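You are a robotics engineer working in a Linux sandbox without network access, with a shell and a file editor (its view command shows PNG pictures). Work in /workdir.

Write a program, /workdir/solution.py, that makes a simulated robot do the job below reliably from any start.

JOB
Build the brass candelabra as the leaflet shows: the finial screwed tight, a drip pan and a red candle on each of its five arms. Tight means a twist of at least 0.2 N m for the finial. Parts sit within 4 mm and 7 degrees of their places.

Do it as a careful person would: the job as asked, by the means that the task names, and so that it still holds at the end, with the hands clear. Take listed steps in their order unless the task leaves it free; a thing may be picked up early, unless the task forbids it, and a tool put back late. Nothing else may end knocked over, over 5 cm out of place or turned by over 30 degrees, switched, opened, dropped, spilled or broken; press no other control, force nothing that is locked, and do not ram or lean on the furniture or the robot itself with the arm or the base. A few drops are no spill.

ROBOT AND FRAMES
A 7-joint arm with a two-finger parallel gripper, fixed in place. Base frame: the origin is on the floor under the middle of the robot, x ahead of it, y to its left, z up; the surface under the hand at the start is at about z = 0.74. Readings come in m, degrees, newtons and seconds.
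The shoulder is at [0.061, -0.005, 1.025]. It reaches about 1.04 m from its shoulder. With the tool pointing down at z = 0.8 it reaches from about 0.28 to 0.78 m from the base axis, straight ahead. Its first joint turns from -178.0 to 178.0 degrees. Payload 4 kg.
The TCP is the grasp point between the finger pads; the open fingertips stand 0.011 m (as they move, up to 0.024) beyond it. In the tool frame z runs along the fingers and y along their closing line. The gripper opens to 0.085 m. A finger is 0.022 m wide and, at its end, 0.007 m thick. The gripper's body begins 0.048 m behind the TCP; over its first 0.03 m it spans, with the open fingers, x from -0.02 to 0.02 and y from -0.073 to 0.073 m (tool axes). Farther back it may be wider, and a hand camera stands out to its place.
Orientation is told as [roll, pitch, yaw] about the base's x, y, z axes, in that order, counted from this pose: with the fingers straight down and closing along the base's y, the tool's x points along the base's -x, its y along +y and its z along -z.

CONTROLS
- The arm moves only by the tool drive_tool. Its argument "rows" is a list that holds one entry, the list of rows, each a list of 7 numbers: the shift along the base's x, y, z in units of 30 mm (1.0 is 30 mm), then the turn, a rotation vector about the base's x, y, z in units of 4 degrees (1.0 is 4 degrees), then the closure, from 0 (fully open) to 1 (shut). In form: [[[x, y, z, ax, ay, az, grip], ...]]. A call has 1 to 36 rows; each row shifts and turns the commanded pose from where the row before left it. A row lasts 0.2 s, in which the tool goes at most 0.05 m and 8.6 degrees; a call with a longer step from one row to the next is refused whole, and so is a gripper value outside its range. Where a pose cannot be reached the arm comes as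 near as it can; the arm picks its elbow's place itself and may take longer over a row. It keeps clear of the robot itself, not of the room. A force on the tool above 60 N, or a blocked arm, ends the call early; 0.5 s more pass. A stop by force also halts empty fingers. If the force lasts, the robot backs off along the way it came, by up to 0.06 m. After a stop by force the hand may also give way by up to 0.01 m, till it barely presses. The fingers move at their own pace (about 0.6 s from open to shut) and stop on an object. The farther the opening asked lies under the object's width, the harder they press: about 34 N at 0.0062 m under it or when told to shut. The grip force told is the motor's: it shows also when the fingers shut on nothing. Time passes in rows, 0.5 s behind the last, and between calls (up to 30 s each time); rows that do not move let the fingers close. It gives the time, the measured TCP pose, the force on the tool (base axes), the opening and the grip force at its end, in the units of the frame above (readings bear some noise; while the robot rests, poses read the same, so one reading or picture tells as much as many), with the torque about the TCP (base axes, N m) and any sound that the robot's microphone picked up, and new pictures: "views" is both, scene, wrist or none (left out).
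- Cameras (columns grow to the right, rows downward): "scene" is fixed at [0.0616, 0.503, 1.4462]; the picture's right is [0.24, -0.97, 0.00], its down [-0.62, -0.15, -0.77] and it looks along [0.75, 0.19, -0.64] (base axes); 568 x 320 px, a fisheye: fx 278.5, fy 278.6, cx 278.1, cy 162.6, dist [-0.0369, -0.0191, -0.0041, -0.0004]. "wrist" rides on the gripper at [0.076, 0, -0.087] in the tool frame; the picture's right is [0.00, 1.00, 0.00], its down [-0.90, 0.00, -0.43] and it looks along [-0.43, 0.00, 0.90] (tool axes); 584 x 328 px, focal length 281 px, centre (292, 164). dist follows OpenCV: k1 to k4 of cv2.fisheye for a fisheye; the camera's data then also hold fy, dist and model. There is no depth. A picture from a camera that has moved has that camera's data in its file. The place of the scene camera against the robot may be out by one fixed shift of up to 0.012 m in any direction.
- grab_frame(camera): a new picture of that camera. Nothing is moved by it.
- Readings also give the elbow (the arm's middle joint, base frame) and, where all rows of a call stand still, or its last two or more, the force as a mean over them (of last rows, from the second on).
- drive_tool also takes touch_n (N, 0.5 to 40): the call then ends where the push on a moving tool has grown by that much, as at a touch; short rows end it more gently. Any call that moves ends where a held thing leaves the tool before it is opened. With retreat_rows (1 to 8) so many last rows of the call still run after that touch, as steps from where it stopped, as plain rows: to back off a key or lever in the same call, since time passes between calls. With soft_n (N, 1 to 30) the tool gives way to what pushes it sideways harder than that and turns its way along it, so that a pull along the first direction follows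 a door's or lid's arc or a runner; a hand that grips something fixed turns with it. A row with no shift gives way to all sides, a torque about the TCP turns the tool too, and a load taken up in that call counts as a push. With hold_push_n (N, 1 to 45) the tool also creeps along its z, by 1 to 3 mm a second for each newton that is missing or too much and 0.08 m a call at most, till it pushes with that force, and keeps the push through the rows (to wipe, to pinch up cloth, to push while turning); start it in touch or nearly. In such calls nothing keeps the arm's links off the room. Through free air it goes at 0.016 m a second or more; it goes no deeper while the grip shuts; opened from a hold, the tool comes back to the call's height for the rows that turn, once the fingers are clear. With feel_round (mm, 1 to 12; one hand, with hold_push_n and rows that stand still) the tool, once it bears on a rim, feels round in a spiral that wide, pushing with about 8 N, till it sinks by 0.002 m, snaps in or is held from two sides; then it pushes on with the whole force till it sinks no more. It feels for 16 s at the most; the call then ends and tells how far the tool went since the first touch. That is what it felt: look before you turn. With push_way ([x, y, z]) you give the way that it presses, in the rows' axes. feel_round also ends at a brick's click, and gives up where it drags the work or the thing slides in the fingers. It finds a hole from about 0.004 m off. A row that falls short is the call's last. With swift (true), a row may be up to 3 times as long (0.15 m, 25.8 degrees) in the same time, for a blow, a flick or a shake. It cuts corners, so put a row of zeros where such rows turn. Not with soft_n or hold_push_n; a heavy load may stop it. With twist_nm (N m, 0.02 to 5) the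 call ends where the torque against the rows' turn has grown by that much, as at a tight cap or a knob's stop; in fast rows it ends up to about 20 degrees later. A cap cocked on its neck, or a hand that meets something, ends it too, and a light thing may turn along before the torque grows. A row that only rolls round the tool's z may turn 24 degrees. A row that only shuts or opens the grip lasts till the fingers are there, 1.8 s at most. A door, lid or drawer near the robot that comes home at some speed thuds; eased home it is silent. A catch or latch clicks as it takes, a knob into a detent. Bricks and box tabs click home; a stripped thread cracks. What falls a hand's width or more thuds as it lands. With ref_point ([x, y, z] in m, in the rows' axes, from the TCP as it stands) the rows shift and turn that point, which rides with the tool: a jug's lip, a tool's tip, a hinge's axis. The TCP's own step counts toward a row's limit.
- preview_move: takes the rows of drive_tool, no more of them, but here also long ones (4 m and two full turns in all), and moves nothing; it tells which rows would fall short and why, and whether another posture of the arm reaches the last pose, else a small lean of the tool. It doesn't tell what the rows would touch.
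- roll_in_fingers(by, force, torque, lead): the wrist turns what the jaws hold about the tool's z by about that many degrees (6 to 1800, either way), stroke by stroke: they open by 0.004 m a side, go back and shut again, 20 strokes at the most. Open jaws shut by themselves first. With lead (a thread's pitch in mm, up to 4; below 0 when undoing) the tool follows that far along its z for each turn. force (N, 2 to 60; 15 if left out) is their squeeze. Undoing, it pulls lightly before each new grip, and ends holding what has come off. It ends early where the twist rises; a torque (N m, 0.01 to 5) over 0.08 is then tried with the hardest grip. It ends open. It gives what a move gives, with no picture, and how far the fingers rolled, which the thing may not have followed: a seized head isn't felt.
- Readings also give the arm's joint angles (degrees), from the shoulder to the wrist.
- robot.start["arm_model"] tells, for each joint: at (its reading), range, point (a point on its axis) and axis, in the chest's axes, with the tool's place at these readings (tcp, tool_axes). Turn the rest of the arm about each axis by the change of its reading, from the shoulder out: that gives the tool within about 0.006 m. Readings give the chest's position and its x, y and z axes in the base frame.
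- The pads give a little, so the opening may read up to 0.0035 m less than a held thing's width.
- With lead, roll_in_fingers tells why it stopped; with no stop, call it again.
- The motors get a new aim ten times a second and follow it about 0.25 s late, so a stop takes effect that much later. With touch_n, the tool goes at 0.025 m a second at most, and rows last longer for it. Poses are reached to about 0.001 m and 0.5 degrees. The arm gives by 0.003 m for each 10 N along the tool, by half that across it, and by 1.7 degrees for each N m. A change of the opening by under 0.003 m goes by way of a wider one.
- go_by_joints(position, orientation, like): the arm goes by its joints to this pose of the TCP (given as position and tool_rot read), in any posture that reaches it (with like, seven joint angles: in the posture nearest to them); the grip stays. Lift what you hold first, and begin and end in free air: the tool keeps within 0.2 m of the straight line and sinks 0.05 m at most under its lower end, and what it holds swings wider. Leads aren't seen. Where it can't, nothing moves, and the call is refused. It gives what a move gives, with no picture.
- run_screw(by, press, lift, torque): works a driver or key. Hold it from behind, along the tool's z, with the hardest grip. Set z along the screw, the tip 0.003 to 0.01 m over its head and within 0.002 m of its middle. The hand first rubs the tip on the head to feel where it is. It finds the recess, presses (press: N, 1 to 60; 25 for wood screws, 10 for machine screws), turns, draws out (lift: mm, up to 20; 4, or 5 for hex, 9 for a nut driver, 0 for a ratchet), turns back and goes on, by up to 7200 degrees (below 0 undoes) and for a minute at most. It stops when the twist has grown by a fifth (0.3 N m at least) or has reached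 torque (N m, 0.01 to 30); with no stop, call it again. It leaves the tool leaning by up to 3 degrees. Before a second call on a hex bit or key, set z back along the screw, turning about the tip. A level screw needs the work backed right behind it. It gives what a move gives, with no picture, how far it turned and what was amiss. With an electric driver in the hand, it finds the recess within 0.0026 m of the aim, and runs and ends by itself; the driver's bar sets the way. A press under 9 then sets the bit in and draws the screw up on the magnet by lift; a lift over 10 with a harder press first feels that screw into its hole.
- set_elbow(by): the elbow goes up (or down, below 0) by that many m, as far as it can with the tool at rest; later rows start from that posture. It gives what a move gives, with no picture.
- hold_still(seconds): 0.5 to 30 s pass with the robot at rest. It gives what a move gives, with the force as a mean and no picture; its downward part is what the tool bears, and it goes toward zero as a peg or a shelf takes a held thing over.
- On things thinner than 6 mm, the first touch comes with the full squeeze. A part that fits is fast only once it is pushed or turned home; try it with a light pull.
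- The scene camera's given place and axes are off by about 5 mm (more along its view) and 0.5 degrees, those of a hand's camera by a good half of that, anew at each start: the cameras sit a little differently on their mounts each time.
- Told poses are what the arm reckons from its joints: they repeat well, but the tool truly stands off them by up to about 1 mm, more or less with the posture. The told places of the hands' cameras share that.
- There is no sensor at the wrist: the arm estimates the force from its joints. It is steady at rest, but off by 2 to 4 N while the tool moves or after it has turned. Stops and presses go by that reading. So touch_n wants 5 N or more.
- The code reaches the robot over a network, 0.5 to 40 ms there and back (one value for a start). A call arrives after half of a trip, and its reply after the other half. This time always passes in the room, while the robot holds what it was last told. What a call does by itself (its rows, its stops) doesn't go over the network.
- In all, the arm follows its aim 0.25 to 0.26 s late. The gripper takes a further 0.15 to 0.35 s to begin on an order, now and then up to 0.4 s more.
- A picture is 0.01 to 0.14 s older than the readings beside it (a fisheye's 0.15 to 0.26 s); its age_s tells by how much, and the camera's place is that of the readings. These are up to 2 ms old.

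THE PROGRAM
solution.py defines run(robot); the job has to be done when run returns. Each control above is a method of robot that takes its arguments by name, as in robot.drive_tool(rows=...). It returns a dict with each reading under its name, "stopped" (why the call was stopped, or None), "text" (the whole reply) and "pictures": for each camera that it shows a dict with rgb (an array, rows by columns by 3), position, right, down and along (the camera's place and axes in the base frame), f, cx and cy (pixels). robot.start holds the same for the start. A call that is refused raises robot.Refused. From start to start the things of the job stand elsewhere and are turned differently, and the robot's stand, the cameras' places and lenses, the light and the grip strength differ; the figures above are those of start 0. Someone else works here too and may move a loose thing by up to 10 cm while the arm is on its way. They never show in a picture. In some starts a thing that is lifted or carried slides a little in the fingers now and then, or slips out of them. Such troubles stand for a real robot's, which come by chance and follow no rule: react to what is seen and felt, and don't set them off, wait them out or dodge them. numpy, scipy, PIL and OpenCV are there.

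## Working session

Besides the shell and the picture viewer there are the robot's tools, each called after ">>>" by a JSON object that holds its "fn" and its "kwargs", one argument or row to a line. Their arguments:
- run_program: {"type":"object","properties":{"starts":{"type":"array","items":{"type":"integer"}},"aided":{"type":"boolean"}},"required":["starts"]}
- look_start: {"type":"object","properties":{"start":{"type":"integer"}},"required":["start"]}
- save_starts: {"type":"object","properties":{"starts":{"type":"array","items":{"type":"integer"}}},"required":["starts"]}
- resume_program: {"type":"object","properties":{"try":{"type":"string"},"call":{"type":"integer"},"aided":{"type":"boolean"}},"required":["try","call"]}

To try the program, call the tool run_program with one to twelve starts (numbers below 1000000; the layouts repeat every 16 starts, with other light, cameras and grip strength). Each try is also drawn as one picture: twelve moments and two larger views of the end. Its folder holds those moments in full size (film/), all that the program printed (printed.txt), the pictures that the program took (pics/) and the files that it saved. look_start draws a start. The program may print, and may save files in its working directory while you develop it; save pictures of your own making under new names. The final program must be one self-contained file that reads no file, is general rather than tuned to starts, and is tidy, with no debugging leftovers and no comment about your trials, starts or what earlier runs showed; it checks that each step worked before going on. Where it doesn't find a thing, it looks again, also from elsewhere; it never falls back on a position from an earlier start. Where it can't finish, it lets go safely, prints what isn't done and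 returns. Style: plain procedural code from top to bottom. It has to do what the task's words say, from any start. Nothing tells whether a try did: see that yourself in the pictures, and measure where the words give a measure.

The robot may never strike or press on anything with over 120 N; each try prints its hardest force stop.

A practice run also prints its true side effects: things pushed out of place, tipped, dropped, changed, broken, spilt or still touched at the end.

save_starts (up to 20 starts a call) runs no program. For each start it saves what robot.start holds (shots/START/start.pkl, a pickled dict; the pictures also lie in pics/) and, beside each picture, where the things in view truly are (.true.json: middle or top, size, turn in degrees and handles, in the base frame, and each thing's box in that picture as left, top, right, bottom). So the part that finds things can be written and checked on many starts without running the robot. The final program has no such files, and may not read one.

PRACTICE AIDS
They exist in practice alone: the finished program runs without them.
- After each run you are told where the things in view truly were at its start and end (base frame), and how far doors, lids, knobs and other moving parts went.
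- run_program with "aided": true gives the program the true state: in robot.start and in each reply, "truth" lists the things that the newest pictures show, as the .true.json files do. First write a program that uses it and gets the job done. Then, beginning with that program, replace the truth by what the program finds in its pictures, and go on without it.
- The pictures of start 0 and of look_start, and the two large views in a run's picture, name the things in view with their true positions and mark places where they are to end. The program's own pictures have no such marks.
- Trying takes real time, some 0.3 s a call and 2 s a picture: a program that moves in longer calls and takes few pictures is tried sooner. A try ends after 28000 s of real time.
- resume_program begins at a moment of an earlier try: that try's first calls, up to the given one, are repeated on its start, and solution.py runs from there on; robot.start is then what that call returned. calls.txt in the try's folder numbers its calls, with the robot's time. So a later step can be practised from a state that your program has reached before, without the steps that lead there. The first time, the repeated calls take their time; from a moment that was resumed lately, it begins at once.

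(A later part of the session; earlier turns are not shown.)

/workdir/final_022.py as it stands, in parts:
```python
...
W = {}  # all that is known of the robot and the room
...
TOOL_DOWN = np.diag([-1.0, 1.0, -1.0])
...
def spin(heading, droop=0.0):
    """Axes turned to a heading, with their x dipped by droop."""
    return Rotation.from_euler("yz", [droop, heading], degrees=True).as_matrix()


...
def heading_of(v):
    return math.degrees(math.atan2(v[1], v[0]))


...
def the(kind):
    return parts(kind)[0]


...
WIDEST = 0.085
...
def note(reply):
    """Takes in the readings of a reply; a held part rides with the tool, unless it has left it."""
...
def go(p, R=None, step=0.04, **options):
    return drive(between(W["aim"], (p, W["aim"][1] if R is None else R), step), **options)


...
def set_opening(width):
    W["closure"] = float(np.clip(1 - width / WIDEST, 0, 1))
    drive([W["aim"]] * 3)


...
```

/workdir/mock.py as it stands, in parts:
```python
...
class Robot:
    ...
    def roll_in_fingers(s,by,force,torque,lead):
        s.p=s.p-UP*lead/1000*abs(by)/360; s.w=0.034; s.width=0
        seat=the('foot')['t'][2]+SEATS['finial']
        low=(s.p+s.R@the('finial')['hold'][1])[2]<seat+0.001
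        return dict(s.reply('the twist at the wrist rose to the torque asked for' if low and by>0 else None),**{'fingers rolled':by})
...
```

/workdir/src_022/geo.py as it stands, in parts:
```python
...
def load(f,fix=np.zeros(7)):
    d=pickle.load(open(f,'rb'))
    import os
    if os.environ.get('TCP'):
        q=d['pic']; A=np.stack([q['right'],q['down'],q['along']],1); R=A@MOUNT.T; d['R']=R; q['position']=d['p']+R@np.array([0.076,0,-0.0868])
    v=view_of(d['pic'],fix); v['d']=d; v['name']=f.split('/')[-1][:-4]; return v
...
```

View /workdir/runs/023_start33/film.png

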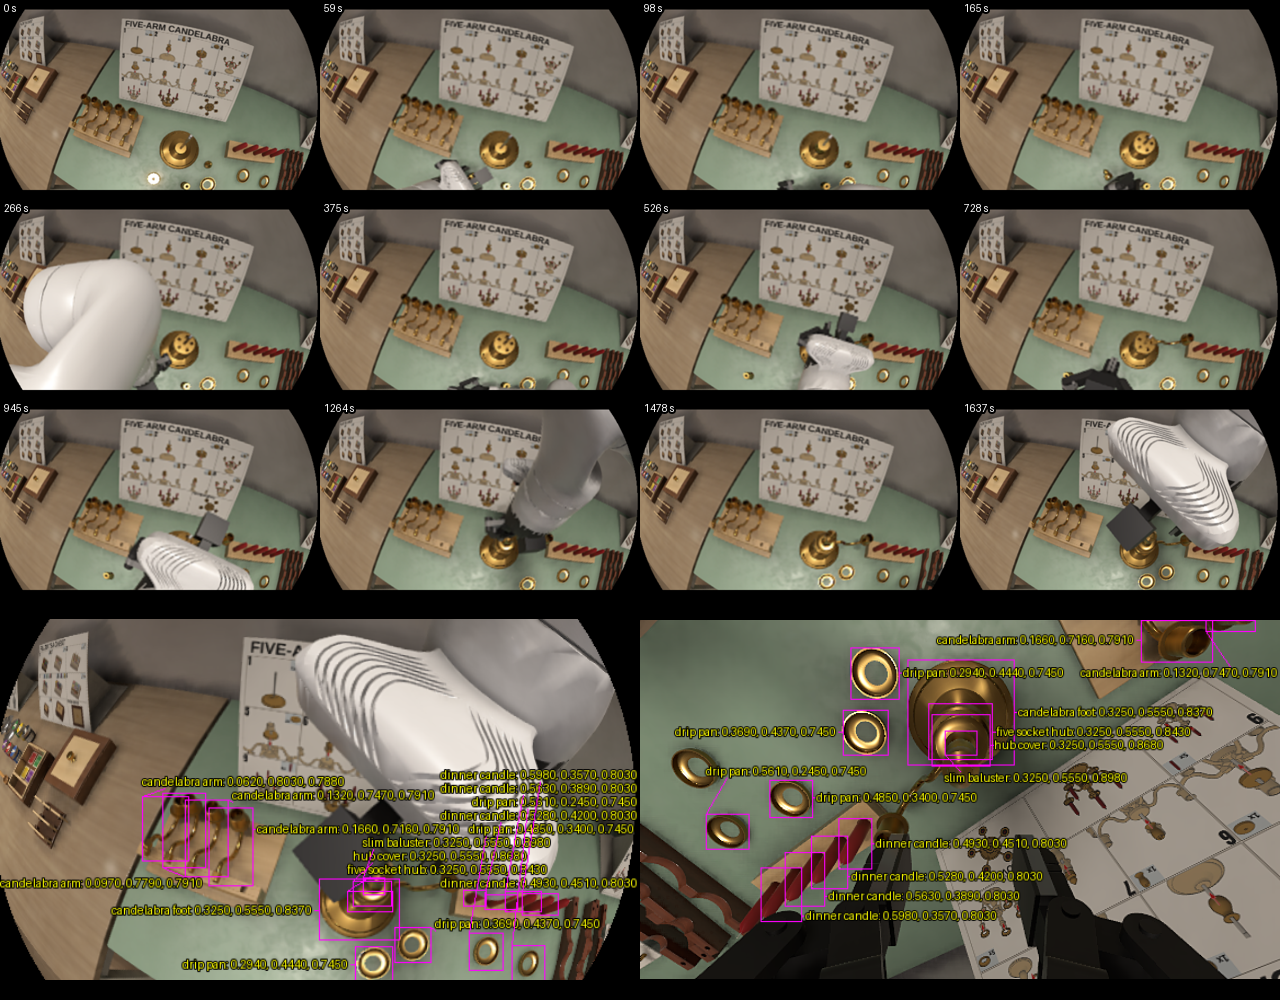

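```bash
cd /workdir && cat runs/022_start33/printed.txt; head -5 runs/023_start33/calls.txt; wc -l runs/023_start33/calls.txt; diff <(cut -d' ' -f1,2,4 runs/022_start33/calls.txt) <(cut -d' ' -f1,2,4 runs/023_start33/calls.txt) | head -20; cmp solution.py final_022.py && echo restored
```

```text
Setback: the finial slipped out of the fingers.
Setback: the way down was blocked.
Setback: there was no room to grip the cover.
The candelabra is built.
1 1.2 s drive_tool
2 6.8 s drive_tool
3 7.5 s drive_tool
4 8.2 s drive_tool
5 9.8 s drive_tool
773 runs/023_start33/calls.txt
166,168c166,168
< 166 361.4 drive_tool
< 167 362.1 drive_tool
< 168 364.2 go_by_joints
---
> 166 361.3 drive_tool
> 167 362.0 drive_tool
> 168 364.1 go_by_joints
170,723c170,723
< 170 369.9 drive_tool
< 171 371.6 set_elbow
< 172 372.5 drive_tool
< 173 373.2 drive_tool
< 174 374.6 drive_tool
< 175 375.7 drive_tool
< 176 377.2 drive_tool
< 177 378.5 drive_tool
< 178 384.4 drive_tool
< 179 386.4 set_elbow
< 180 387.1 drive_tool
restored
```

```bash
cd /workdir && python - <<'E'
import json,glob
for f in sorted(glob.glob('shots/[01]/**/*.true.json',recursive=True)):
    d=json.load(open(f)); print(f,len(d['things']),[t['name'] for t in d['things']])
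E
grep -rl "finial" runs/*/pics/*.true.json 2>/dev/null | head -3; grep -rhi "finial" runs/00[0-9]*/printed.txt | head -8 | cut -c1-250
```

```text
shots/0/pics/000_scene.true.json 16 ['candelabra foot', 'thick baluster', 'five socket hub', 'hub cover', 'slim baluster', 'candelabra arm', 'drip pan', 'dinner candle', 'candelabra arm', 'drip pan', 'dinner candle', 'candelabra arm', 'drip pan', 'dinner candle', 'candelabra arm', 'drip pan']
shots/0/pics/000_wrist.true.json 16 ['candelabra foot', 'thick baluster', 'five socket hub', 'hub cover', 'slim baluster', 'candelabra arm', 'drip pan', 'dinner candle', 'candelabra arm', 'drip pan', 'dinner candle', 'candelabra arm', 'drip pan', 'dinner candle', 'candelabra arm', 'drip pan']
shots/1/pics/000_scene.true.json 16 ['candelabra foot', 'thick baluster', 'five socket hub', 'hub cover', 'slim baluster', 'candelabra arm', 'drip pan', 'dinner candle', 'candelabra arm', 'drip pan', 'dinner candle', 'candelabra arm', 'drip pan', 'dinner candle', 'candelabra arm', 'drip pan']
shots/1/pics/000_wrist.true.json 16 ['candelabra foot', 'thick baluster', 'five socket hub', 'hub cover', 'slim baluster', 'candelabra arm', 'drip pan', 'dinner candle', 'candelabra arm', 'drip pan', 'dinner candle', 'candelabra arm', 'drip pan', 'dinner candle', 'candelabra arm', 'drip pan']
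```

```bash
cd /workdir && cat > probe_tail.py <<'E'


build = run


def run(robot):
    build(robot)
    seen = {}

    def take():
        tr = robot.grab_frame(camera="wrist").get("truth") or []
        tr = tr.get("things", tr) if isinstance(tr, dict) else tr
        for t in tr:
            seen[(t["name"], tuple(np.round(t["centre"], 3)))] = t
        return tr

    c = the("foot")["t"].copy()
    out = heading_of(c - W["shoulder"])
    R = spin(out) @ TOOL_DOWN
    go(np.r_[W["p"][:2], 1.06])
    go(np.r_[c[:2], 1.06], R)
    for x, y in ((0.07, 0), (0.07, 0.14), (-0.05, 0.2), (-0.17, 0.14), (-0.2, 0), (-0.17, -0.14), (-0.05, -0.2), (0.07, -0.14), (0.07, 0)):
        try:
            go(np.r_[(c + spin(out) @ (x, y, 0))[:2], 1.03], R)
        except Trouble as e:
            print("probe:", e)
        before = take()
    c0 = np.array([t for t in seen.values() if t["name"] == "candelabra foot"][0]["centre"])
    for t in sorted(seen.values(), key=lambda t: (t["name"], heading_of(np.array(t["centre"]) - c0))):
        d = np.array(t["centre"]) - c0
        if t["centre"][2] > 0.79 and np.hypot(*d[:2]) < 0.15:
            print(f'{t["name"][:16]:16s} r {1000*np.hypot(*d[:2]):5.1f} az {heading_of(d):6.1f} z {t.get("foot_top_z")} tilt {t.get("tilt")} yaw {t.get("yaw")}')
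    go(np.r_[c[:2], 1.02], R)
    set_opening(0.045)
    go(np.r_[c[:2], c[2] + 0.209], R)
    r = note(robot.roll_in_fingers(by=60, force=15, torque=0.22, lead=1.25))
    print("twist test:", r["stopped"], r["fingers rolled"], r["strokes"])
    W["aim"], W["closure"] = (W["p"], W["R"]), 1 - W["opening"] / WIDEST
    go(np.r_[c[:2], 1.03])
    go(np.r_[(c + spin(out) @ (0.07, 0, 0))[:2], 1.03], R)
    after = take()
    for tag, tr in (("before", before), ("after", after)):
        print(tag, [(t["name"], t["yaw"], t.get("foot_top_z")) for t in tr if "finial" in t["name"] or "foot" in t["name"]])
E
grep -n "^def go" -A32 final_022.py | cut -c1-160; grep -n "^def grip_pose" -A10 final_022.py | cut -c1-160;  grep -n "^def tool_axes\|TOOL_DOWN" final_022.py | cut -c1-160
```

```text
807:def go(p, R=None, step=0.04, **options):
808-    return drive(between(W["aim"], (p, W["aim"][1] if R is None else R), step), **options)
809-
810-
811-def rise(by, step=0.04):
812-    return go(W["aim"][0] + UP * by, step=step)
813-
814-
815-def set_opening(width):
816-    W["closure"] = float(np.clip(1 - width / WIDEST, 0, 1))
817-    drive([W["aim"]] * 3)
818-
819-
820-def feel_to(p, R=None, step=0.02, pushes=(9, 13, 16, 16, 16)):
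821-    """Moves on gently until p or a touch, and returns how far short it stays.
822-
823-    The force reading wavers, so a stop only counts when a firmer push gets no farther.
824-    """
825-    way = unit(p - W["p"])
826-    for push in pushes:
827-        before = W["p"]
828-        go(p, R, step, touch_n=push)
829-        if not W["reply"]["stopped"] or push == pushes[-1] and (W["p"] - before) @ way < 0.0015:
830-            break
831-    return (p - W["p"]) @ way
832-
833-
834-def settle(p, R):
835-    """Comes down to a pose until it is met closely, since very small moves are not followed."""
836-    for _ in range(5):
837-        drive(between(W["aim"], (p + UP * 0.004, R)) + [(p, R)] * 2)
838-        if gap(W["p"], p) < 0.0003:
839-            break
1274:def grip_pose(kind, t, heading, lean):
1275-    """The pose of the tool that holds an upright part with its axis in the middle of the pads."""
1276-    width, low, hold, _ = GRIPS[kind]
1277-    slope, up = math.tan(math.radians(lean)) + 1e-6, hold - low
1278-    ahead = (min(up / slope, 0.022 / math.cos(math.radians(lean)) - up * slope) - up * slope) / 2
1279-    R = hand(heading, lean)
1280-    return tcp_for(t + spin(heading) @ (-ahead, 0, low), R, width), R
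1281-
1282-
1283-def root_grip_pose(arm):
1284-    R = arm["R"] @ hand(0, ROOT_LEAN)
16:TOOL_DOWN = np.diag([-1.0, 1.0, -1.0])
711:    return spin(heading - 180, lean) @ TOOL_DOWN
758:    W["R"] = Rotation.from_euler("xyz", reply["tool_rot"], degrees=True).as_matrix() @ TOOL_DOWN
952:    angles = Rotation.from_matrix(R @ TOOL_DOWN).as_euler("xyz", degrees=True)
```

```bash
cd /workdir && cat final_022.py probe_tail.py > solution.py && python -m py_compile solution.py && grep -c truth final_022.py
```

```text
0
```

>>> {"fn": "run_program", "kwargs": {
  "starts": [44,45,46,47],
  "aided": true
}}

```text
start 44: the program ran to its end; ended at 475 s after 272 calls; force stops 0; side effects: none; picture: runs/024_start44/film.png
truly, at the start (base frame, m): candelabra foot middle [0.33, 0.555, 0.837], turned -37.0 degrees; thick baluster middle [0.139, 0.552, 0.767], turned -60.0 degrees; five socket hub middle [0.165, 0.435, 0.751], turned -15.0 degrees; hub cover middle [0.275, 0.333, 0.745], turned -60.0 degrees; slim baluster middle [0.346, 0.369, 0.762], turned -17.0 degrees; drip pan middle [0.45, 0.395, 0.745], turned -35.0 degrees; dinner candle middle [0.533, 0.463, 0.803], turned -48.0 degrees; candelabra arm middle [0.1, 0.782, 0.791], turned 47.0 degrees; drip pan middle [0.494, 0.323, 0.745], turned -51.0 degrees; dinner candle middle [0.565, 0.428, 0.803], turned -48.0 degrees; candelabra arm middle [0.134, 0.749, 0.791], turned 47.0 degrees; drip pan middle [0.595, 0.265, 0.745], turned -42.0 degrees; dinner candle middle [0.597, 0.394, 0.803], turned -48.0 degrees; candelabra arm middle [0.168, 0.717, 0.791], turned 47.0 degrees; drip pan middle [0.386, 0.302, 0.745], turned -24.0 degrees; dinner candle middle [0.628, 0.359, 0.803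], turned -48.0 degrees
truly, at the end (base frame, m): candelabra foot middle [0.333, 0.614, 0.837], turned -70.0 degrees; thick baluster middle [0.139, 0.552, 0.767], turned -60.0 degrees; five socket hub middle [0.165, 0.435, 0.751], turned -15.0 degrees; hub cover middle [0.275, 0.333, 0.745], turned -60.0 degrees; slim baluster middle [0.346, 0.369, 0.762], turned -17.0 degrees; drip pan middle [0.45, 0.395, 0.745], turned -35.0 degrees; dinner candle middle [0.533, 0.463, 0.803], turned -48.0 degrees; candelabra arm middle [0.1, 0.782, 0.791], turned 47.0 degrees; drip pan middle [0.494, 0.323, 0.745], turned -51.0 degrees; dinner candle middle [0.565, 0.428, 0.803], turned -48.0 degrees; candelabra arm middle [0.134, 0.749, 0.791], turned 47.0 degrees; drip pan middle [0.595, 0.265, 0.745], turned -42.0 degrees; dinner candle middle [0.597, 0.394, 0.803], turned -48.0 degrees; candelabra arm middle [0.168, 0.717, 0.791], turned 47.0 degrees; drip pan middle [0.386, 0.302, 0.745], turned -24.0 degrees; dinner candle middle [0.628, 0.359, 0.803], turned -48.0 degrees
Setback: things are no longer as they were round the thick.
Setback: things are no longer as they were round the thick.
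Setback: things are no longer as they were round the thick.
Setback: things are no longer as they were round the thick.
Setback: things are no longer as they were round the thick.
Not done: thick baluster (0 of 1 on), hub (0 of 1 on), arms (0 of 5 on), hub cover (0 of 1 on), slim baluster (0 of 1 on), finial (0 of 1 on), drip pans (0 of 5 on), candles (0 of 5 on), tightening the finial
candelabra foot  r   0.0 az    0.0 z [0.74, 0.934] tilt 0 yaw -70.0
twist test: None 60.0 2
before [('candelabra foot', -70.0, [0.74, 0.934])]
after [('candelabra foot', -70.0, [0.74, 0.934])]

start 45: the program ran to its end; ended at 1285 s after 640 calls; force stops 0; side effects: none; picture: runs/024_start45/film.png
truly, at the start (base frame, m): candelabra foot middle [0.331, 0.543, 0.837], turned -42.0 degrees; thick baluster middle [0.129, 0.521, 0.767], turned -37.0 degrees; five socket hub middle [0.168, 0.439, 0.751], turned -40.0 degrees; hub cover middle [0.249, 0.36, 0.745], turned -44.0 degrees; slim baluster middle [0.291, 0.403, 0.762], turned -20.0 degrees; candelabra arm middle [0.053, 0.796, 0.791], turned 46.0 degrees; drip pan middle [0.4, 0.407, 0.745], turned -31.0 degrees; dinner candle middle [0.524, 0.477, 0.803], turned -44.0 degrees; candelabra arm middle [0.087, 0.764, 0.791], turned 46.0 degrees; drip pan middle [0.503, 0.368, 0.745], turned -49.0 degrees; dinner candle middle [0.558, 0.444, 0.803], turned -44.0 degrees; candelabra arm middle [0.12, 0.731, 0.791], turned 46.0 degrees; drip pan middle [0.569, 0.251, 0.745], turned -20.0 degrees; dinner candle middle [0.591, 0.412, 0.803], turned -44.0 degrees; candelabra arm middle [0.154, 0.698, 0.791], turned 46.0 degrees; drip pan middle [0.391, 0.276, 0.745], turned -55.0 degrees
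truly, at the end (base frame, m): candelabra foot middle [0.331, 0.543, 0.837], turned -42.0 degrees; five socket hub middle [0.331, 0.543, 0.842], turned -9.0 degrees; hub cover middle [0.331, 0.543, 0.87], turned 6.0 degrees; slim baluster middle [0.331, 0.542, 0.898], turned 13.0 degrees; candelabra arm middle [0.261, 0.508, 0.847], turned -153.0 degrees; drip pan middle [0.245, 0.63, 0.864], turned -76.0 degrees; dinner candle middle [0.387, 0.653, 0.92], turned 43.0 degrees; candelabra arm middle [0.407, 0.53, 0.847], turned -9.0 degrees; drip pan middle [0.387, 0.652, 0.864], turned -61.0 degrees; dinner candle middle [0.244, 0.631, 0.92], turned 48.0 degrees; candelabra arm middle [0.366, 0.612, 0.847], turned 63.0 degrees; drip pan middle [0.349, 0.421, 0.864], turned -3.0 degrees; dinner candle middle [0.452, 0.523, 0.92], turned 31.0 degrees; candelabra arm middle [0.342, 0.466, 0.846], turned -81.0 degrees; drip pan middle [0.452, 0.523, 0.864], turned 69.0 degrees; dinner candle middle [0.221, 0.488, 0.92], turned 44.0 degrees
Setback: the arm slipped out of the fingers.
The candelabra is built.
candelabra arm   r  78.3 az -153.4 z [0.808, 0.885] tilt 0 yaw -153.0
candelabra arm   r  77.8 az  -81.9 z [0.808, 0.885] tilt 0 yaw -81.0
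candelabra arm   r  77.1 az   -9.7 z [0.808, 0.885] tilt 0 yaw -9.0
candelabra arm   r  77.4 az   63.1 z [0.808, 0.885] tilt 0 yaw 63.0
candelabra foot  r   0.0 az    0.0 z [0.74, 0.934] tilt 0 yaw -42.0
dinner candle    r 122.6 az   -9.4 z [0.865, 0.975] tilt 0 yaw 31.0
dinner candle    r 123.4 az   63.0 z [0.865, 0.975] tilt 0 yaw 43.0
dinner candle    r 123.7 az  134.7 z [0.865, 0.975] tilt 0 yaw 48.0
drip pan         r 123.3 az  -81.6 z [0.859, 0.87] tilt 0 yaw -3.0
drip pan         r 122.6 az   -9.4 z [0.859, 0.87] tilt 0 yaw 69.0
drip pan         r 122.5 az   62.8 z [0.859, 0.87] tilt 0 yaw -61.0
drip pan         r 122.3 az  134.7 z [0.859, 0.87] tilt 0 yaw -76.0
five socket hub  r   0.0 az    0.0 z [0.831, 0.853] tilt 0 yaw -9.0
hub cover        r   0.0 az    0.0 z [0.865, 0.876] tilt 0 yaw 6.0
slim baluster    r   1.0 az  -90.0 z [0.876, 0.921] tilt 0 yaw 13.0
thick baluster   r   1.0 az  -90.0 z [0.776, 0.831] tilt 0 yaw 12.0
twist test: the twist at the wrist rose to the torque asked for 0.0 2
before [('candelabra foot', -42.0, [0.74, 0.934])]
after [('candelabra foot', -42.0, [0.74, 0.934])]

start 46: the program ran to its end; ended at 1174 s after 602 calls; force stops 0; side effects: none; picture: runs/024_start46/film.png
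truly, at the start (base frame, m): candelabra foot middle [0.297, 0.563, 0.837], turned -46.0 degrees; thick baluster middle [0.155, 0.545, 0.767], turned -44.0 degrees; five socket hub middle [0.148, 0.448, 0.751], turned -41.0 degrees; hub cover middle [0.211, 0.373, 0.745], turned -15.0 degrees; slim baluster middle [0.338, 0.454, 0.762], turned -21.0 degrees; candelabra arm middle [-0.018, 0.739, 0.791], turned 43.0 degrees; drip pan middle [0.373, 0.397, 0.745], turned -51.0 degrees; dinner candle middle [0.5, 0.416, 0.803], turned -37.0 degrees; candelabra arm middle [0.014, 0.705, 0.791], turned 43.0 degrees; drip pan middle [0.479, 0.329, 0.745], turned -47.0 degrees; dinner candle middle [0.538, 0.388, 0.803], turned -37.0 degrees; candelabra arm middle [0.046, 0.671, 0.791], turned 43.0 degrees; drip pan middle [0.533, 0.267, 0.745], turned -34.0 degrees; dinner candle middle [0.575, 0.36, 0.803], turned -37.0 degrees; candelabra arm middle [0.078, 0.637, 0.791], turned 43.0 degrees; drip pan middle [0.31, 0.328, 0.745], turned -46.0 degrees
truly, at the end (base frame, m): candelabra foot middle [0.297, 0.563, 0.837], turned -46.0 degrees; five socket hub middle [0.297, 0.563, 0.842], turned -84.0 degrees; hub cover middle [0.298, 0.563, 0.87], turned -142.0 degrees; slim baluster middle [0.297, 0.563, 0.898], turned 107.0 degrees; candelabra arm middle [0.226, 0.532, 0.847], turned -156.0 degrees; drip pan middle [0.359, 0.67, 0.864], turned -66.0 degrees; dinner candle middle [0.359, 0.67, 0.92], turned 46.0 degrees; candelabra arm middle [0.373, 0.547, 0.847], turned -12.0 degrees; drip pan middle [0.417, 0.538, 0.864], turned -50.0 degrees; dinner candle middle [0.214, 0.655, 0.92], turned 51.0 degrees; candelabra arm middle [0.336, 0.631, 0.847], turned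 60.0 degrees; drip pan middle [0.309, 0.441, 0.864], turned -24.0 degrees; dinner candle middle [0.417, 0.538, 0.92], turned 33.0 degrees; candelabra arm middle [0.305, 0.486, 0.847], turned -84.0 degrees; drip pan middle [0.214, 0.654, 0.864], turned -73.0 degrees; dinner candle middle [0.185, 0.514, 0.92], turned 49.0 degrees
Setback: the cover slipped out of the fingers.
The candelabra is built.
candelabra arm   r  77.5 az -156.4 z [0.808, 0.885] tilt 0 yaw -156.0
candelabra arm   r  77.4 az  -84.1 z [0.808, 0.885] tilt 0 yaw -84.0
candelabra arm   r  77.7 az  -11.9 z [0.808, 0.885] tilt 0 yaw -12.0
candelabra arm   r  78.4 az   60.2 z [0.808, 0.885] tilt 0 yaw 60.0
candelabra foot  r   0.0 az    0.0 z [0.74, 0.934] tilt 0 yaw -46.0
dinner candle    r 122.6 az  -11.8 z [0.865, 0.975] tilt 0 yaw 33.0
dinner candle    r 123.7 az   59.9 z [0.865, 0.975] tilt 0 yaw 46.0
dinner candle    r 123.9 az  132.1 z [0.865, 0.975] tilt 0 yaw 51.0
drip pan         r 122.7 az  -83.9 z [0.859, 0.87] tilt 0 yaw -24.0
drip pan         r 122.6 az  -11.8 z [0.859, 0.87] tilt 0 yaw -50.0
drip pan         r 123.7 az   59.9 z [0.859, 0.87] tilt 0 yaw -66.0
drip pan         r 123.2 az  132.4 z [0.859, 0.87] tilt 0 yaw -73.0
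five socket hub  r   0.0 az    0.0 z [0.831, 0.853] tilt 0 yaw -84.0
hub cover        r   1.0 az    0.0 z [0.865, 0.876] tilt 0 yaw -142.0
slim baluster    r   1.0 az    0.0 z [0.876, 0.921] tilt 0 yaw 107.0
thick baluster   r   1.0 az  -90.0 z [0.776, 0.831] tilt 0 yaw -131.0
twist test: the twist at the wrist rose to the torque asked for 0.0 2
before [('candelabra foot', -46.0, [0.74, 0.934])]
after [('candelabra foot', -46.0, [0.74, 0.934])]

start 47: the program ran to its end; ended at 1116 s after 553 calls; force stops 0; side effects: none; picture: runs/024_start47/film.png
truly, at the start (base frame, m): candelabra foot middle [0.32, 0.576, 0.837], turned -15.0 degrees; thick baluster middle [0.123, 0.522, 0.767], turned -47.0 degrees; five socket hub middle [0.201, 0.477, 0.751], turned -66.0 degrees; hub cover middle [0.277, 0.321, 0.745], turned -56.0 degrees; slim baluster middle [0.241, 0.406, 0.762], turned -23.0 degrees; candelabra arm middle [0.1, 0.828, 0.791], turned 42.0 degrees; drip pan middle [0.392, 0.406, 0.745], turned -48.0 degrees; dinner candle middle [0.502, 0.477, 0.803], turned -58.0 degrees; candelabra arm middle [0.132, 0.793, 0.791], turned 42.0 degrees; drip pan middle [0.461, 0.338, 0.745], turned -54.0 degrees; dinner candle middle [0.528, 0.437, 0.803], turned -58.0 degrees; candelabra arm middle [0.163, 0.758, 0.791], turned 42.0 degrees; drip pan middle [0.544, 0.202, 0.745], turned -37.0 degrees; dinner candle middle [0.553, 0.397, 0.803], turned -58.0 degrees; candelabra arm middle [0.194, 0.722, 0.791], turned 42.0 degrees; drip pan middle [0.374, 0.293, 0.745], turned -48.0 degrees
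truly, at the end (base frame, m): candelabra foot middle [0.321, 0.576, 0.837], turned -16.0 degrees; thick baluster middle [0.32, 0.576, 0.803], turned -138.0 degrees; five socket hub middle [0.32, 0.575, 0.842], turned -114.0 degrees; hub cover middle [0.321, 0.576, 0.87], turned -156.0 degrees; slim baluster middle [0.321, 0.576, 0.898], turned 26.0 degrees; candelabra arm middle [0.243, 0.584, 0.847], turned 174.0 degrees; drip pan middle [0.427, 0.636, 0.864], turned -109.0 degrees; dinner candle middle [0.427, 0.637, 0.92], turned 15.0 degrees; candelabra arm middle [0.378, 0.523, 0.847], turned -42.0 degrees; drip pan middle [0.295, 0.696, 0.864], turned 46.0 degrees; dinner candle middle [0.295, 0.696, 0.92], turned 50.0 degrees; candelabra arm middle [0.387, 0.614, 0.847], turned 30.0 degrees; drip pan middle [0.198, 0.589, 0.864], turned 153.0 degrees; dinner candle middle [0.412, 0.493, 0.92], turned 28.0 degrees; candelabra arm middle [0.288, 0.504, 0.847], turned -114.0 degrees; drip pan middle [0.412, 0.493, 0.864], turned -78.0 degrees
The candelabra is built.
candelabra arm   r  79.2 az -114.6 z [0.808, 0.885] tilt 0 yaw -114.0
candelabra arm   r  77.8 az  -42.9 z [0.808, 0.885] tilt 0 yaw -42.0
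candelabra arm   r  76.2 az   29.9 z [0.808, 0.885] tilt 0 yaw 30.0
candelabra arm   r  78.4 az  174.1 z [0.808, 0.885] tilt 0 yaw 174.0
candelabra foot  r   0.0 az    0.0 z [0.74, 0.934] tilt 0 yaw -16.0
dinner candle    r 123.2 az  -42.4 z [0.865, 0.975] tilt 0 yaw 28.0
dinner candle    r 122.3 az   29.9 z [0.865, 0.975] tilt 0 yaw 15.0
dinner candle    r 122.8 az  102.2 z [0.865, 0.975] tilt 0 yaw 50.0
drip pan         r 123.2 az  -42.4 z [0.859, 0.87] tilt 0 yaw -78.0
drip pan         r 121.8 az   29.5 z [0.859, 0.87] tilt 0 yaw -109.0
drip pan         r 122.8 az  102.2 z [0.859, 0.87] tilt 0 yaw 46.0
drip pan         r 123.7 az  174.0 z [0.859, 0.87] tilt 0 yaw 153.0
five socket hub  r   1.4 az -135.0 z [0.831, 0.853] tilt 0 yaw -114.0
hub cover        r   0.0 az    0.0 z [0.865, 0.876] tilt 0 yaw -156.0
slim baluster    r   0.0 az    0.0 z [0.876, 0.921] tilt 0 yaw 26.0
thick baluster   r   1.0 az  180.0 z [0.776, 0.831] tilt 0 yaw -138.0
twist test: the twist at the wrist rose to the torque asked for 1.0 2
before [('candelabra foot', -16.0, [0.74, 0.934])]
after [('candelabra foot', -16.0, [0.74, 0.934])]
```

```bash
cd /workdir && cp final_022.py solution.py
```

```text
(no output)
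```

View /workdir/runs/024_start44/film.png

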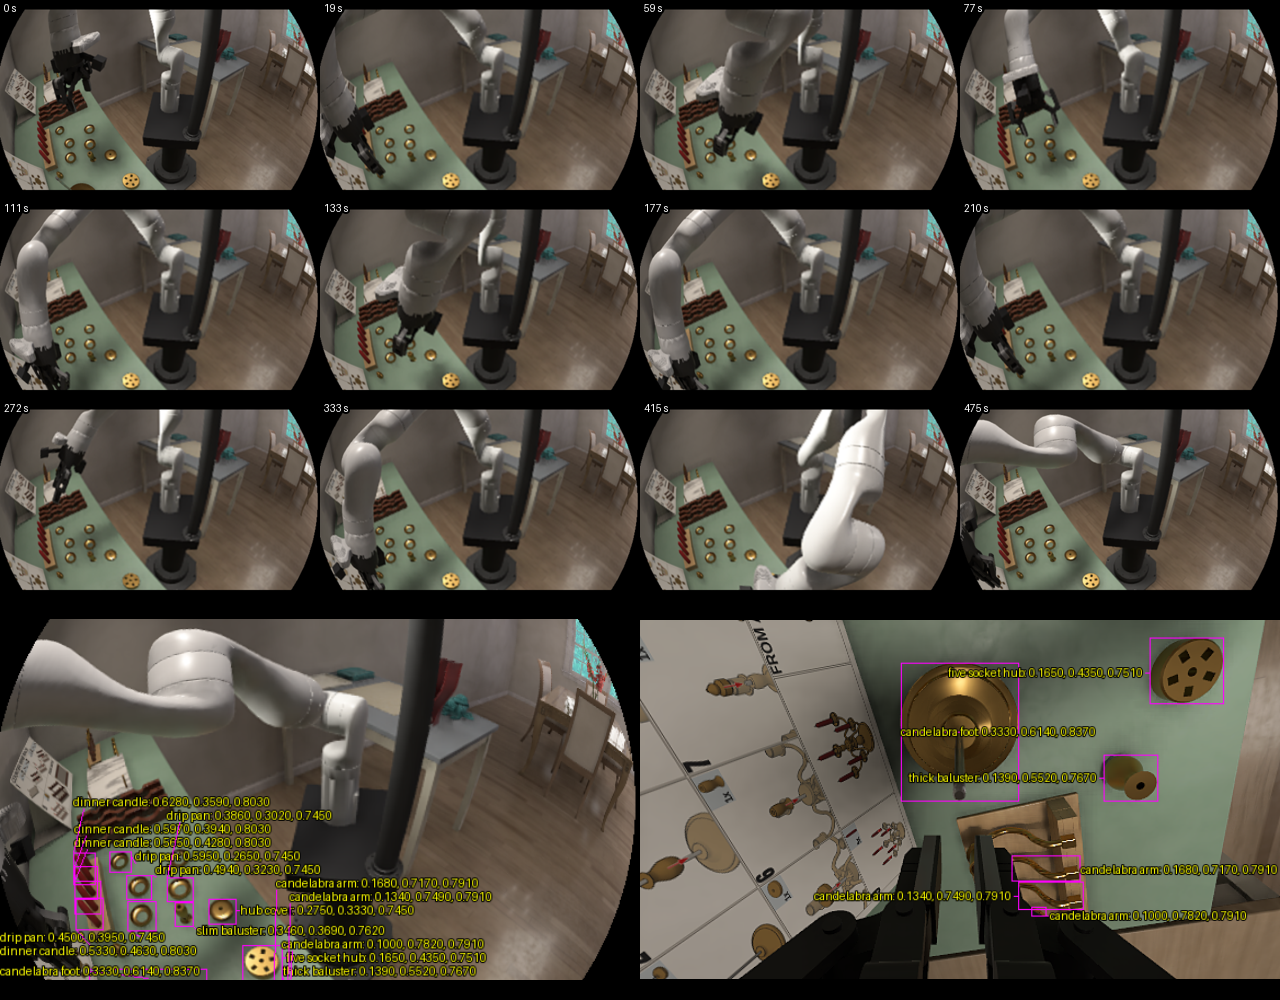

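```bash
cd /workdir && grep -n "no longer as they were" solution.py; wc -l src/*.py; grep -n "^def " solution.py | awk -F'[:( ]' '{printf "%s:%s  ", $1,$3}'; echo; ls runs/024_start44/pics | grep png | tr '\n' ' '
```

```text
1314:        raise Trouble(f"things are no longer as they were round the {part['kind']}")
1687:        raise Trouble(f"things are no longer as they were round the {part['kind']}")
     1 src/armmodel.py
    92 src/geo.py
    19 src/ik.py
   236 src/p1_shapes.py
   226 src/p2_vision.py
   234 src/p3_find.py
   305 src/p4_move.py
   251 src/p5_survey.py
   438 src/p6_grip.py
   534 src/p7_job.py
    11 src/x1.py
    19 src/x2.py
    29 src/x3.py
    18 src/x4.py
    24 src/x5.py
    31 src/x6.py
    63 src/x7.py
     9 src/x8.py
    13 src/x9.py
    48 src/xlib.py
   135 src/z_debug.py
  2736 total
21:unit  25:spin  30:turned  34:heading_of  38:wrapped  42:angle_between  46:gap  51:corners  55:ramp  61:lathe  70:socket_lines  105:new_part  111:parts  115:others  119:the  123:solid  135:along_line  140:lathe_edges  164:box_edges  178:outline  199:block  206:skin  222:middle_of  228:body  232:distance_to  240:fingertip  245:aim_camera  251:camera_axes  256:project  261:sample  269:paint_hull  274:make_view  307:sketch  322:stuff  326:contrast  333:sharpness  342:nearest_edges  360:match  376:agreement  381:fit  419:scan  436:likely_spots  453:candidates  477:refitted  484:calibrate  498:judged  510:overlaps  522:adopt  529:find_standing  536:find_racked_arms  550:without  562:halved  569:carve  585:heaps  598:find_tumbled  626:turn_to_sockets  633:is_gone  641:cell_of  645:disc  649:map_cells  654:note_holders  667:map_clutter  692:clear_ground  709:hand  714:facing  718:bearing  722:joints_for  738:pose_at  746:ease  755:note  768:forget  775:drive  799:between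  807:go  811:rise  815:set_opening  820:feel_to  834:settle  842:look  848:hand_skin  863:heights  872:margins  878:room_for  884:room_below  889:way_to  904:carried  914:travel  937:lift_elbow  948:by_joints  961:unwind  970:regain  987:flip_wrist  998:viewpoint  1012:cup_point  1016:sockets  1021:arm_place  1025:bare_arms  1031:open_places  1041:entry_heading  1046:socket_ready  1050:move_mounted  1057:find_rod  1071:seat_arms  1077:find_hub  1083:find_cup  1090:find_candelabra  1105:study_candelabra  1126:look_from  1136:look_round  1154:missing  1158:classify  1172:inspect  1188:look_for  1195:find_fallen  1211:find_loose  1222:survey  1250:watch  1269:tcp_for  1274:grip_pose  1283:root_grip_pose  1288:best_grip  1302:plan_pick  1307:confirm  1319:close_on  1338:pick  1353:pick_arm  1365:pose_for  1371:upright  1378:lean_for  1383:release  1388:shifted_holds  1403:between_pads  1408:study_hold  1423:show  1438:free_place  1463:standing_turn  1474:lowest  1479:resting_pose  1491:put_down  1514:sag_of  1520:level_arm  1539:handles  1550:grips_across  1567:root_grips  1577:odd_grips  1596:plan_odd_grip  1618:pushes_for  1633:plan_push  1660:find_odd_grip  1681:pick_oddly  1695:enter  1704:sits  1718:verify  1728:onto_rod  1749:stack  1765:roll  1777:screw_on  1800:clear_sweep  1834:plan_arms  1848:turn_about_rod  1855:turn_hub  1884:uncover  1898:turn_to_socket  1903:hover_arm  1919:plug_in  1948:plan_socket  1961:fetch_fallen_arm  1975:see_peg  1985:press_home  1996:plug_in_by_cup  2025:first_of  2030:fetch_arm  2049:next_cup  2054:grip_at_cup  2063:onto_cup  2099:pick_any  2107:in_the_way  2113:fetch  2144:place  2154:mount_all  2176:check_work  2186:lower  2192:leave  2204:run  
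000_scene.png 000_wrist.png 005_wrist.png 008_wrist.png 012_wrist.png 015_wrist.png 019_wrist.png 023_wrist.png 028_wrist.png 032_wrist.png 035_wrist.png 039_wrist.png 043_wrist.png 046_wrist.png 050_wrist.png 055_wrist.png 059_wrist.png 076_wrist.png 080_wrist.png 084_wrist.png 087_wrist.png 091_wrist.png 094_wrist.png 098_wrist.png 101_wrist.png 106_wrist.png 110_wrist.png 126_wrist.png 129_wrist.png 133_wrist.png 136_wrist.png 139_wrist.png 143_wrist.png 146_wrist.png 149_wrist.png 154_wrist.png 158_wrist.png 173_wrist.png 176_wrist.png 180_wrist.png 183_wrist.png 186_wrist.png 189_wrist.png 193_wrist.png 196_wrist.png 200_wrist.png 204_wrist.png 219_wrist.png 222_wrist.png 225_wrist.png 228_wrist.png 232_wrist.png 235_wrist.png 238_wrist.png 241_wrist.png 245_wrist.png 249_wrist.png 264_wrist.png 267_wrist.png 276_wrist.png 279_wrist.png 282_wrist.png 284_wrist.png 286_wrist.png 288_wrist.png 291_wrist.png 294_wrist.png 297_wrist.png 309_wrist.png 
```

```bash
cd /workdir && sed -n 1004,1362p solution.py
```

```text
# ---------------------------------------------------------------- the candelabra as it grows

ROD_TOP = 0.194
SEATS = dict(thick=0.036, hub=0.091, cover=0.1245, slim=0.1355, finial=0.1805)  # heights over the table
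SOCKET = np.array([0.0197, 0, 0.022])  # an arm's place in the hub's axes
CUP_RIM, CUP_SEATS = 0.0312, dict(pan=0.0061, candle=0.0112)  # heights in an arm's axes


def cup_point(arm, height):
    return arm["t"] + arm["R"] @ (SHAPES["arm"]["centre"] + UP * height)


def sockets(hub):
    """The axes and origins of arms in the hub's sockets."""
    return [(R, hub["t"] + R @ SOCKET) for R in [hub["R"] @ spin(72 * k) for k in range(5)]]


def arm_place(hub, heading):
    return min(sockets(hub), key=lambda socket: abs(wrapped(heading_of(socket[0][:, 0]) - heading)))


def bare_arms(kind):
    """The mounted arms that still lack a part of this kind."""
    return [arm for arm in parts("arm", "mounted")
            if all(gap(part["t"], cup_point(arm, 0)) > 0.03 for part in parts(kind, "mounted"))]


def open_places(kind):
    """The axes and origins with which a part of this kind can be mounted now."""
    if kind in CUP_SEATS:
        return [(arm["R"], cup_point(arm, CUP_SEATS[kind])) for arm in bare_arms(kind)]
    if kind == "arm":
        places = [socket for hub in parts("hub", "mounted") for socket in sockets(hub)]
        return [(R, t) for R, t in places if all(gap(t, arm["t"]) > 0.01 for arm in parts("arm", "mounted"))]
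    return [(np.eye(3), foot["t"] + UP * SEATS[kind]) for foot in parts("foot", "mounted") if kind in SEATS]


def entry_heading():
    """The way that the socket points which takes the next arm."""
    return bearing(the("foot")["t"]) - 18


def socket_ready():
    return any(abs(wrapped(heading_of(R[:, 0]) - entry_heading())) < 20 for R, _ in open_places("arm"))


def move_mounted(by, angle=0.0):
    """Takes note that the candelabra has shifted and its hub has turned."""
    centre = the("foot")["t"]
    for part in parts(state="mounted"):
        part["R"], part["t"] = spin(angle) @ part["R"], centre + by + spin(angle) @ (part["t"] - centre)


def find_rod(views):
    """Takes over the foot's place from the views; searches for it if it has been moved."""
    foot = the("foot")
    views = [view for view in views if match(foot, view, 1.5)["sight"] > 0.6] or views
    seen = refitted(foot, views, FLAT, 5)
    if seen["share"] < 0.4:
        found = candidates("foot", np.eye(3), W["table"], foot["t"], 0.15, views, 3)
        seen = max([seen] + [refitted(dict(foot, t=c["t"]), views) for c in found], key=lambda p: p["share"])
    if seen["share"] < 0.4:
        raise Trouble("the foot is not to be seen")
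    W["stale"] |= gap(seen["t"], foot["t"]) > 0.01
    move_mounted(seen["t"] - foot["t"])


def seat_arms():
    for arm in parts("arm", "mounted"):
        R, t = arm_place(the("hub"), heading_of(arm["R"][:, 0]))
        arm.update(R=R @ spin(0, 1.5), t=t)


def find_hub(view):
    hub = the("hub")
    hub.update(refitted(hub, [view], (1, 1, 0.1, 1, 1, 5), 3, pivot=hub["t"] + UP * 0.011))
    seat_arms()


def find_cup(arm, view):
    arm.update(refitted(arm, [view], (0.3, 0.3, 0.05, 0, 0.5, 3), 4))
    if arm["share"] < 0.3:
        W["stale"] = True
        raise Trouble("a cup is not to be seen")


def find_candelabra(views):
    """Takes over where the foot stands and which way the arms point."""
    find_rod(views)
    centre, arms = the("foot")["t"], parts("arm", "mounted")
    if arms:
        line = np.vstack([np.vstack([ARM_TUBE[5:], middle_of("arm")]) @ arm["R"].T + arm["t"] - centre for arm in arms])
        angles = np.arange(-180, 180, 0.5)
        points = np.array([line @ spin(a).T + centre for a in angles])
        score = sum(sample(view["brass"] * view["clear"], project(view, points)).sum(1) for view in views)
        move_mounted(0, angles[np.argmax(np.convolve(score, np.ones(5), "same") * np.where(abs(angles) > 36, 0.8, 1))])
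    for arm in arms:
        near = [view for view in views if match(arm, view, 1.5)["sight"] > 0.6]
        arm.update(refitted(arm, near, (1, 1, 0.5, 1, 2, 3), 3) if near else {})


def study_candelabra():
    """Measures the candelabra from three sides, and returns the views."""
    foot, views = the("foot"), []
    distance = 0.33 if parts("candle", "mounted") else 0.29
    for turn, lean in ((-30, 35), (0, 45), (30, 35)):
        travel(*viewpoint(foot["t"] + UP * 0.125, bearing(foot["t"]) + turn, lean, distance), WIDEST, False)
        views.append(look())
    find_candelabra(views)
    return views


# ---------------------------------------------------------------- surveying

# the point looked at, and the hand's heading, lean and distance
SURVEY = [((0.48, 0.42), 40, 40, 0.45), ((0.40, 0.33), 40, 25, 0.43), ((0.27, 0.43), -5, 25, 0.36),
          ((0.27, 0.45), 60, 0, 0.38), ((0.22, 0.47), 65, 25, 0.43), ((0.10, 0.70), 80, 38, 0.44),
          ((0.27, 0.43), 125, 25, 0.36)]
WIDER_SURVEY = [((0.55, 0.28), 20, 30, 0.40), ((0.45, 0.55), 45, 40, 0.40), ((0.25, 0.68), 70, 40, 0.40),
                ((0.08, 0.55), 90, 25, 0.42)]


def look_from(places):
    views = []
    for spot, heading, lean, distance in places:
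        p, R = viewpoint(np.r_[spot, W["table"]], heading, lean, distance)
        p[2] = max([p[2]] + [body(part)[:, 2].max() + 0.05 for part in parts(state="mounted")])
        travel(p, R, WIDEST, False)
        views.append(look())
    return views


def look_round(spot, count):
    """Close views of a spot from directions that lie well apart."""
    maps, cloud, options, chosen, views = margins(parts())[-1:], hand_skin(WIDEST), [], [], []
    for turn, lean in itertools.product(range(-90, 91, 30), range(0, 61, 12)):
        for distance in (0.24, 0.28, 0.33, 0.4):
            p, R = viewpoint(spot, bearing(spot) + turn, lean, distance)
            if ease(p, R) > 3 and room_for(cloud @ R.T + p - UP * 0.025, maps):
                options.append((p, R, 150 * distance + abs(turn) / 15))
                break
    for _ in range(count if options else 0):
        chosen.append(max(options, key=lambda o: min(
            [45] + [angle_between(o[1] @ W["sight"], c[1] @ W["sight"]) for c in chosen]) - o[2]))
    for p, R, _ in sorted(chosen, key=lambda option: wrapped(facing(option[1]) - bearing(spot))):
        travel(p, R, WIDEST, False)
        views.append(look())
    return views


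def missing():
    return [kind for kind in COUNT if len(parts(kind)) < COUNT[kind]]


def classify(part):
    """Tells of a part that was found in any pose whether it is in its place, stands ready or has fallen."""
    kind, axis, height = part["kind"], part["R"][:, 2], part["t"][2] - W["table"]
    for R, t in open_places(kind):
        if np.linalg.norm(part["t"] - t) < 0.004 and angle_between(axis, R[:, 2]) < 7:
            return dict(part, state="mounted")
    if kind == "arm":
        return dict(part, state="loose") if angle_between(axis, UP) < 8 and abs(height - ARM_REST) < 0.006 else part
    for rest in (0, CANDLE_REST) if kind == "candle" else (0,):
        if angle_between(axis, UP) < 6 and abs(height - rest) < 0.004:
            return refitted(new_part(kind, np.r_[part["t"][:2], W["table"] + rest]), part["views"])
    return part


def inspect(kinds, spot):
    """Looks closely at a spot, adds the part of one of these kinds that it finds there, and tells whether it did."""
    views = [without(parts(), view) for view in look_round(spot, 4)]
    found = [find_tumbled(kind, middle, views) for kind in kinds
             for middle, _ in heaps(kind, carve(kind, spot, 0.11 if kind == "arm" else 0.06, 0.003, views), 2)]
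    best = max(found, key=lambda part: part["merit"], default=None)
    if best is None or best["merit"] < 0.5:
        return False
    part = classify(best)
    if part["kind"] == "hub":
        turn_to_sockets(part, views)
    clear_ground(part)
    W["parts"].append(dict(part, views=[]))
    return True


def look_for(part, moved=0.0):
    """Finds out how a part has come to rest that was let go or pushed."""
    stale = W["stale"]
    forget(part)
    W["stale"] = not inspect([part["kind"]], part["t"] + part["R"] @ middle_of(part["kind"]) + moved) or stale


def find_fallen(views):
    """Inspects the places at which the views show brass or wax that belongs to no known part."""
    for waxen in (True, False):
        tried = []
        while len(tried) < 4:
            kinds = [kind for kind in missing() if (kind == "candle") == waxen]
            if not kinds:
                break
            cloud = carve(kinds[0], BENCH, 0.5, 0.005, [without(parts(), view) for view in views])
            spots = [spot for spot, _ in heaps(kinds[0], cloud, 8) if all(gap(spot, t) > 0.03 for t in tried)]
            if not spots:
                break
            tried.append(spots[0])
            inspect(kinds, spots[0])


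def find_loose(views, known):
    """Finds the parts that stand as they should. One that was dropped and is in a new place is left to be inspected."""
    W["parts"] = parts(state="mounted")
    found = [p for kind in missing() if kind != "arm" for p in find_standing(kind, BENCH, 0.45, views)]
    if "arm" in missing():
        found += find_racked_arms(BENCH, 0.55, views)
    unmoved = [dict(q, merit=p["merit"]) for p in found for q in known
               if p["kind"] == q["kind"] in W["dropped"] and gap(p["t"], q["t"]) < 0.005]
    adopt([p for p in found if p["kind"] not in W["dropped"]] + unmoved, 0.45)


def survey():
    """Looks over the table and finds all parts; looks again if one is missing or has moved meanwhile."""
    known = parts(state="loose")
    for _ in range(3):
        views = look_from(SURVEY)
        if not W["calibrated"]:
            calibrate(views)
        if parts("foot", "mounted"):
            find_candelabra(views)
        find_loose(views, known)
        if missing():
            views += look_from(WIDER_SURVEY)
            find_loose(views, known)
        if not any(is_gone(part, view) for part in parts(state="loose") for view in views):
            break
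    for hub in parts("hub", "loose"):
        turn_to_sockets(hub, hub["views"])
    if not W["calibrated"]:
        fit(parts(), FLAT, (1.5, 1.5), camera=True)
        note_holders()
    for part in parts():
        part["views"] = []
    map_clutter(views)
    W["calibrated"] |= len(missing()) < 3
    find_fallen(views)
    W["stale"] = False


def watch(view):
    """Notes whether a part that lay about has left its place."""
    W["stale"] |= any(is_gone(part, view) for part in parts(state="loose") + parts(state="fallen"))


# ---------------------------------------------------------------- gripping

# width, height of the fingers' lowest corner, height of the hold, and the leans of the hand that will do;
# for an arm this is the grip on its cup
GRIPS = dict(foot=(0.008, 0.155, 0.17, (25, 15)), thick=(0.0416, 0.009, 0.018, (25,)),
             hub=(0.0616, 0.004, 0.012, (25, 20)), cover=(0.0516, 0.0015, 0.006, (15, 20, 25)),
             slim=(0.0256, 0.018, 0.029, (20, 10, 30)), finial=(0.0264, 0.003, 0.009, (0,)),
             pan=(0.055, 0.0015, 0.007, (25, 20, 30)), candle=(0.0174, 0.062, 0.076, (5, 10, 15, 20, 25)),
             arm=(0.0266, 0.014, 0.023, (25, 10)))
PLAY = 0.015  # how much wider than a part the fingers open
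ROOT_LEAN, ROOT_WIDTH, ROOT_HOLD = 50, 0.0119, np.array([0.003, 0, 0.006])  # the grip on an arm's root block
TUBE_WIDTH = 0.0095  # of an arm's tube between the pads, with its bend


def tcp_for(corner, R, width):
    """Where the TCP is when the lowest corner of the fingers is at this point."""
    return corner + R @ (0.011, 0, -fingertip(width))


def grip_pose(kind, t, heading, lean):
    """The pose of the tool that holds an upright part with its axis in the middle of the pads."""
    width, low, hold, _ = GRIPS[kind]
    slope, up = math.tan(math.radians(lean)) + 1e-6, hold - low
    ahead = (min(up / slope, 0.022 / math.cos(math.radians(lean)) - up * slope) - up * slope) / 2
    R = hand(heading, lean)
    return tcp_for(t + spin(heading) @ (-ahead, 0, low), R, width), R


def root_grip_pose(arm):
    R = arm["R"] @ hand(0, ROOT_LEAN)
    return tcp_for(arm["t"] + arm["R"] @ (0.005, 0, 0.002), R, ROOT_WIDTH), R


def best_grip(kind, t, things, leans=None):
    """The heading and lean that leave the hand most room round a part at t, and that room."""
    maps, cloud, best = margins(things), hand_skin(GRIPS[kind][0] + PLAY), (-np.inf, 0, 0, -1)
    for rank, lean in enumerate(leans or GRIPS[kind][3]):
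        for heading in bearing(t) + np.arange(-150, 151, 10):
            p, R = grip_pose(kind, t, heading, lean)
            comfort = min(ease(p, R), ease(p + UP * (0.13 if kind == "candle" else 0.11), R))
            if comfort > 0:
                room = room_for(cloud @ R.T + p, maps)
                score = 1000 * room + min(comfort, 25) / 8 - abs(wrapped(heading - bearing(t))) / 50 - rank
                best = max(best, (score + 20 * (room > 0), heading, lean, room))
    return best[1:]


def plan_pick(part, things, leans=None):
    heading, lean, room = best_grip(part["kind"], part["t"], things, leans)
    return heading, lean, room if room_for(body(part) + UP * 0.045, margins(things)[:1]) else 0


def confirm(part, give=FLAT):
    """Looks at a part from close by and takes over its place."""
    view = look()
    watch(view)
    seen = refitted(part, [view], give, 8)
    if W["stale"] or seen["share"] < 0.4:
        W["stale"] = True
        raise Trouble(f"things are no longer as they were round the {part['kind']}")
    part.update(seen)
    return view


def close_on(part, p, R, width, pivot, way=UP):
    """Comes in along way round the part and grips it at pivot, a point in its own axes."""
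    go(p + way * 0.03, R)
    blocked = feel_to(p, R) > 0.003
    if not blocked:
        if np.linalg.norm(W["p"] - p) > 0.001:
            go(p, R)
        set_opening(0)
    if blocked or not width - 0.007 < W["opening"] < width + 0.003:
        W["stale"] = True
        set_opening(max(width + PLAY, W["opening"] + 0.005))
        go(p + way * 0.1, R, 0.02)
        raise Trouble(f"the fingers did not get hold of the {part['kind']}")
    aside = (part["t"] + part["R"] @ pivot - W["p"]) @ W["R"][:, 1]
    hold = W["R"].T @ part["R"], (part["t"] - W["p"]) @ W["R"] - (0, aside, 0)
    part.update(state="held", hold=hold, pivot=pivot, hidden=(0, 0), purpose="mount")
    note(W["reply"])


def pick(part, leans=None):
    """Takes up a part that stands upright."""
    kind = part["kind"]
    width, _, hold, _ = GRIPS[kind]
    heading, lean, _ = plan_pick(part, others(part), leans)
    p, R = grip_pose(kind, part["t"], heading, lean)
    travel(p + UP * 0.075, R, width + PLAY, False)
    view = confirm(part)
    if kind == "hub":
        turn_to_sockets(part, [view])
        part.update(refitted(part, [view], (5, 5, 0, 0, 0, 5)))
    close_on(part, *grip_pose(kind, part["t"], heading, lean), width, UP * hold)
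    rise(0.035, 0.012)


def pick_arm(arm):
    """Takes an arm by its root block, levels it so that its peg is free, and draws it out of the rack."""
    p, R = root_grip_pose(arm)
    travel(p + UP * 0.07, R, 0.034, True)
    confirm(arm, (5, 5, 0.2, 0, 0.2, 3))
    close_on(arm, *root_grip_pose(arm), ROOT_WIDTH, ROOT_HOLD)
    peg = ARM_PEG.mean(0)
    p, R = pose_for(arm, spin(heading_of(arm["R"][:, 0]), 0.5), peg, arm["t"] + arm["R"] @ peg)
    go(p + UP * 0.002, R)
    rise(0.026, 0.004)
```

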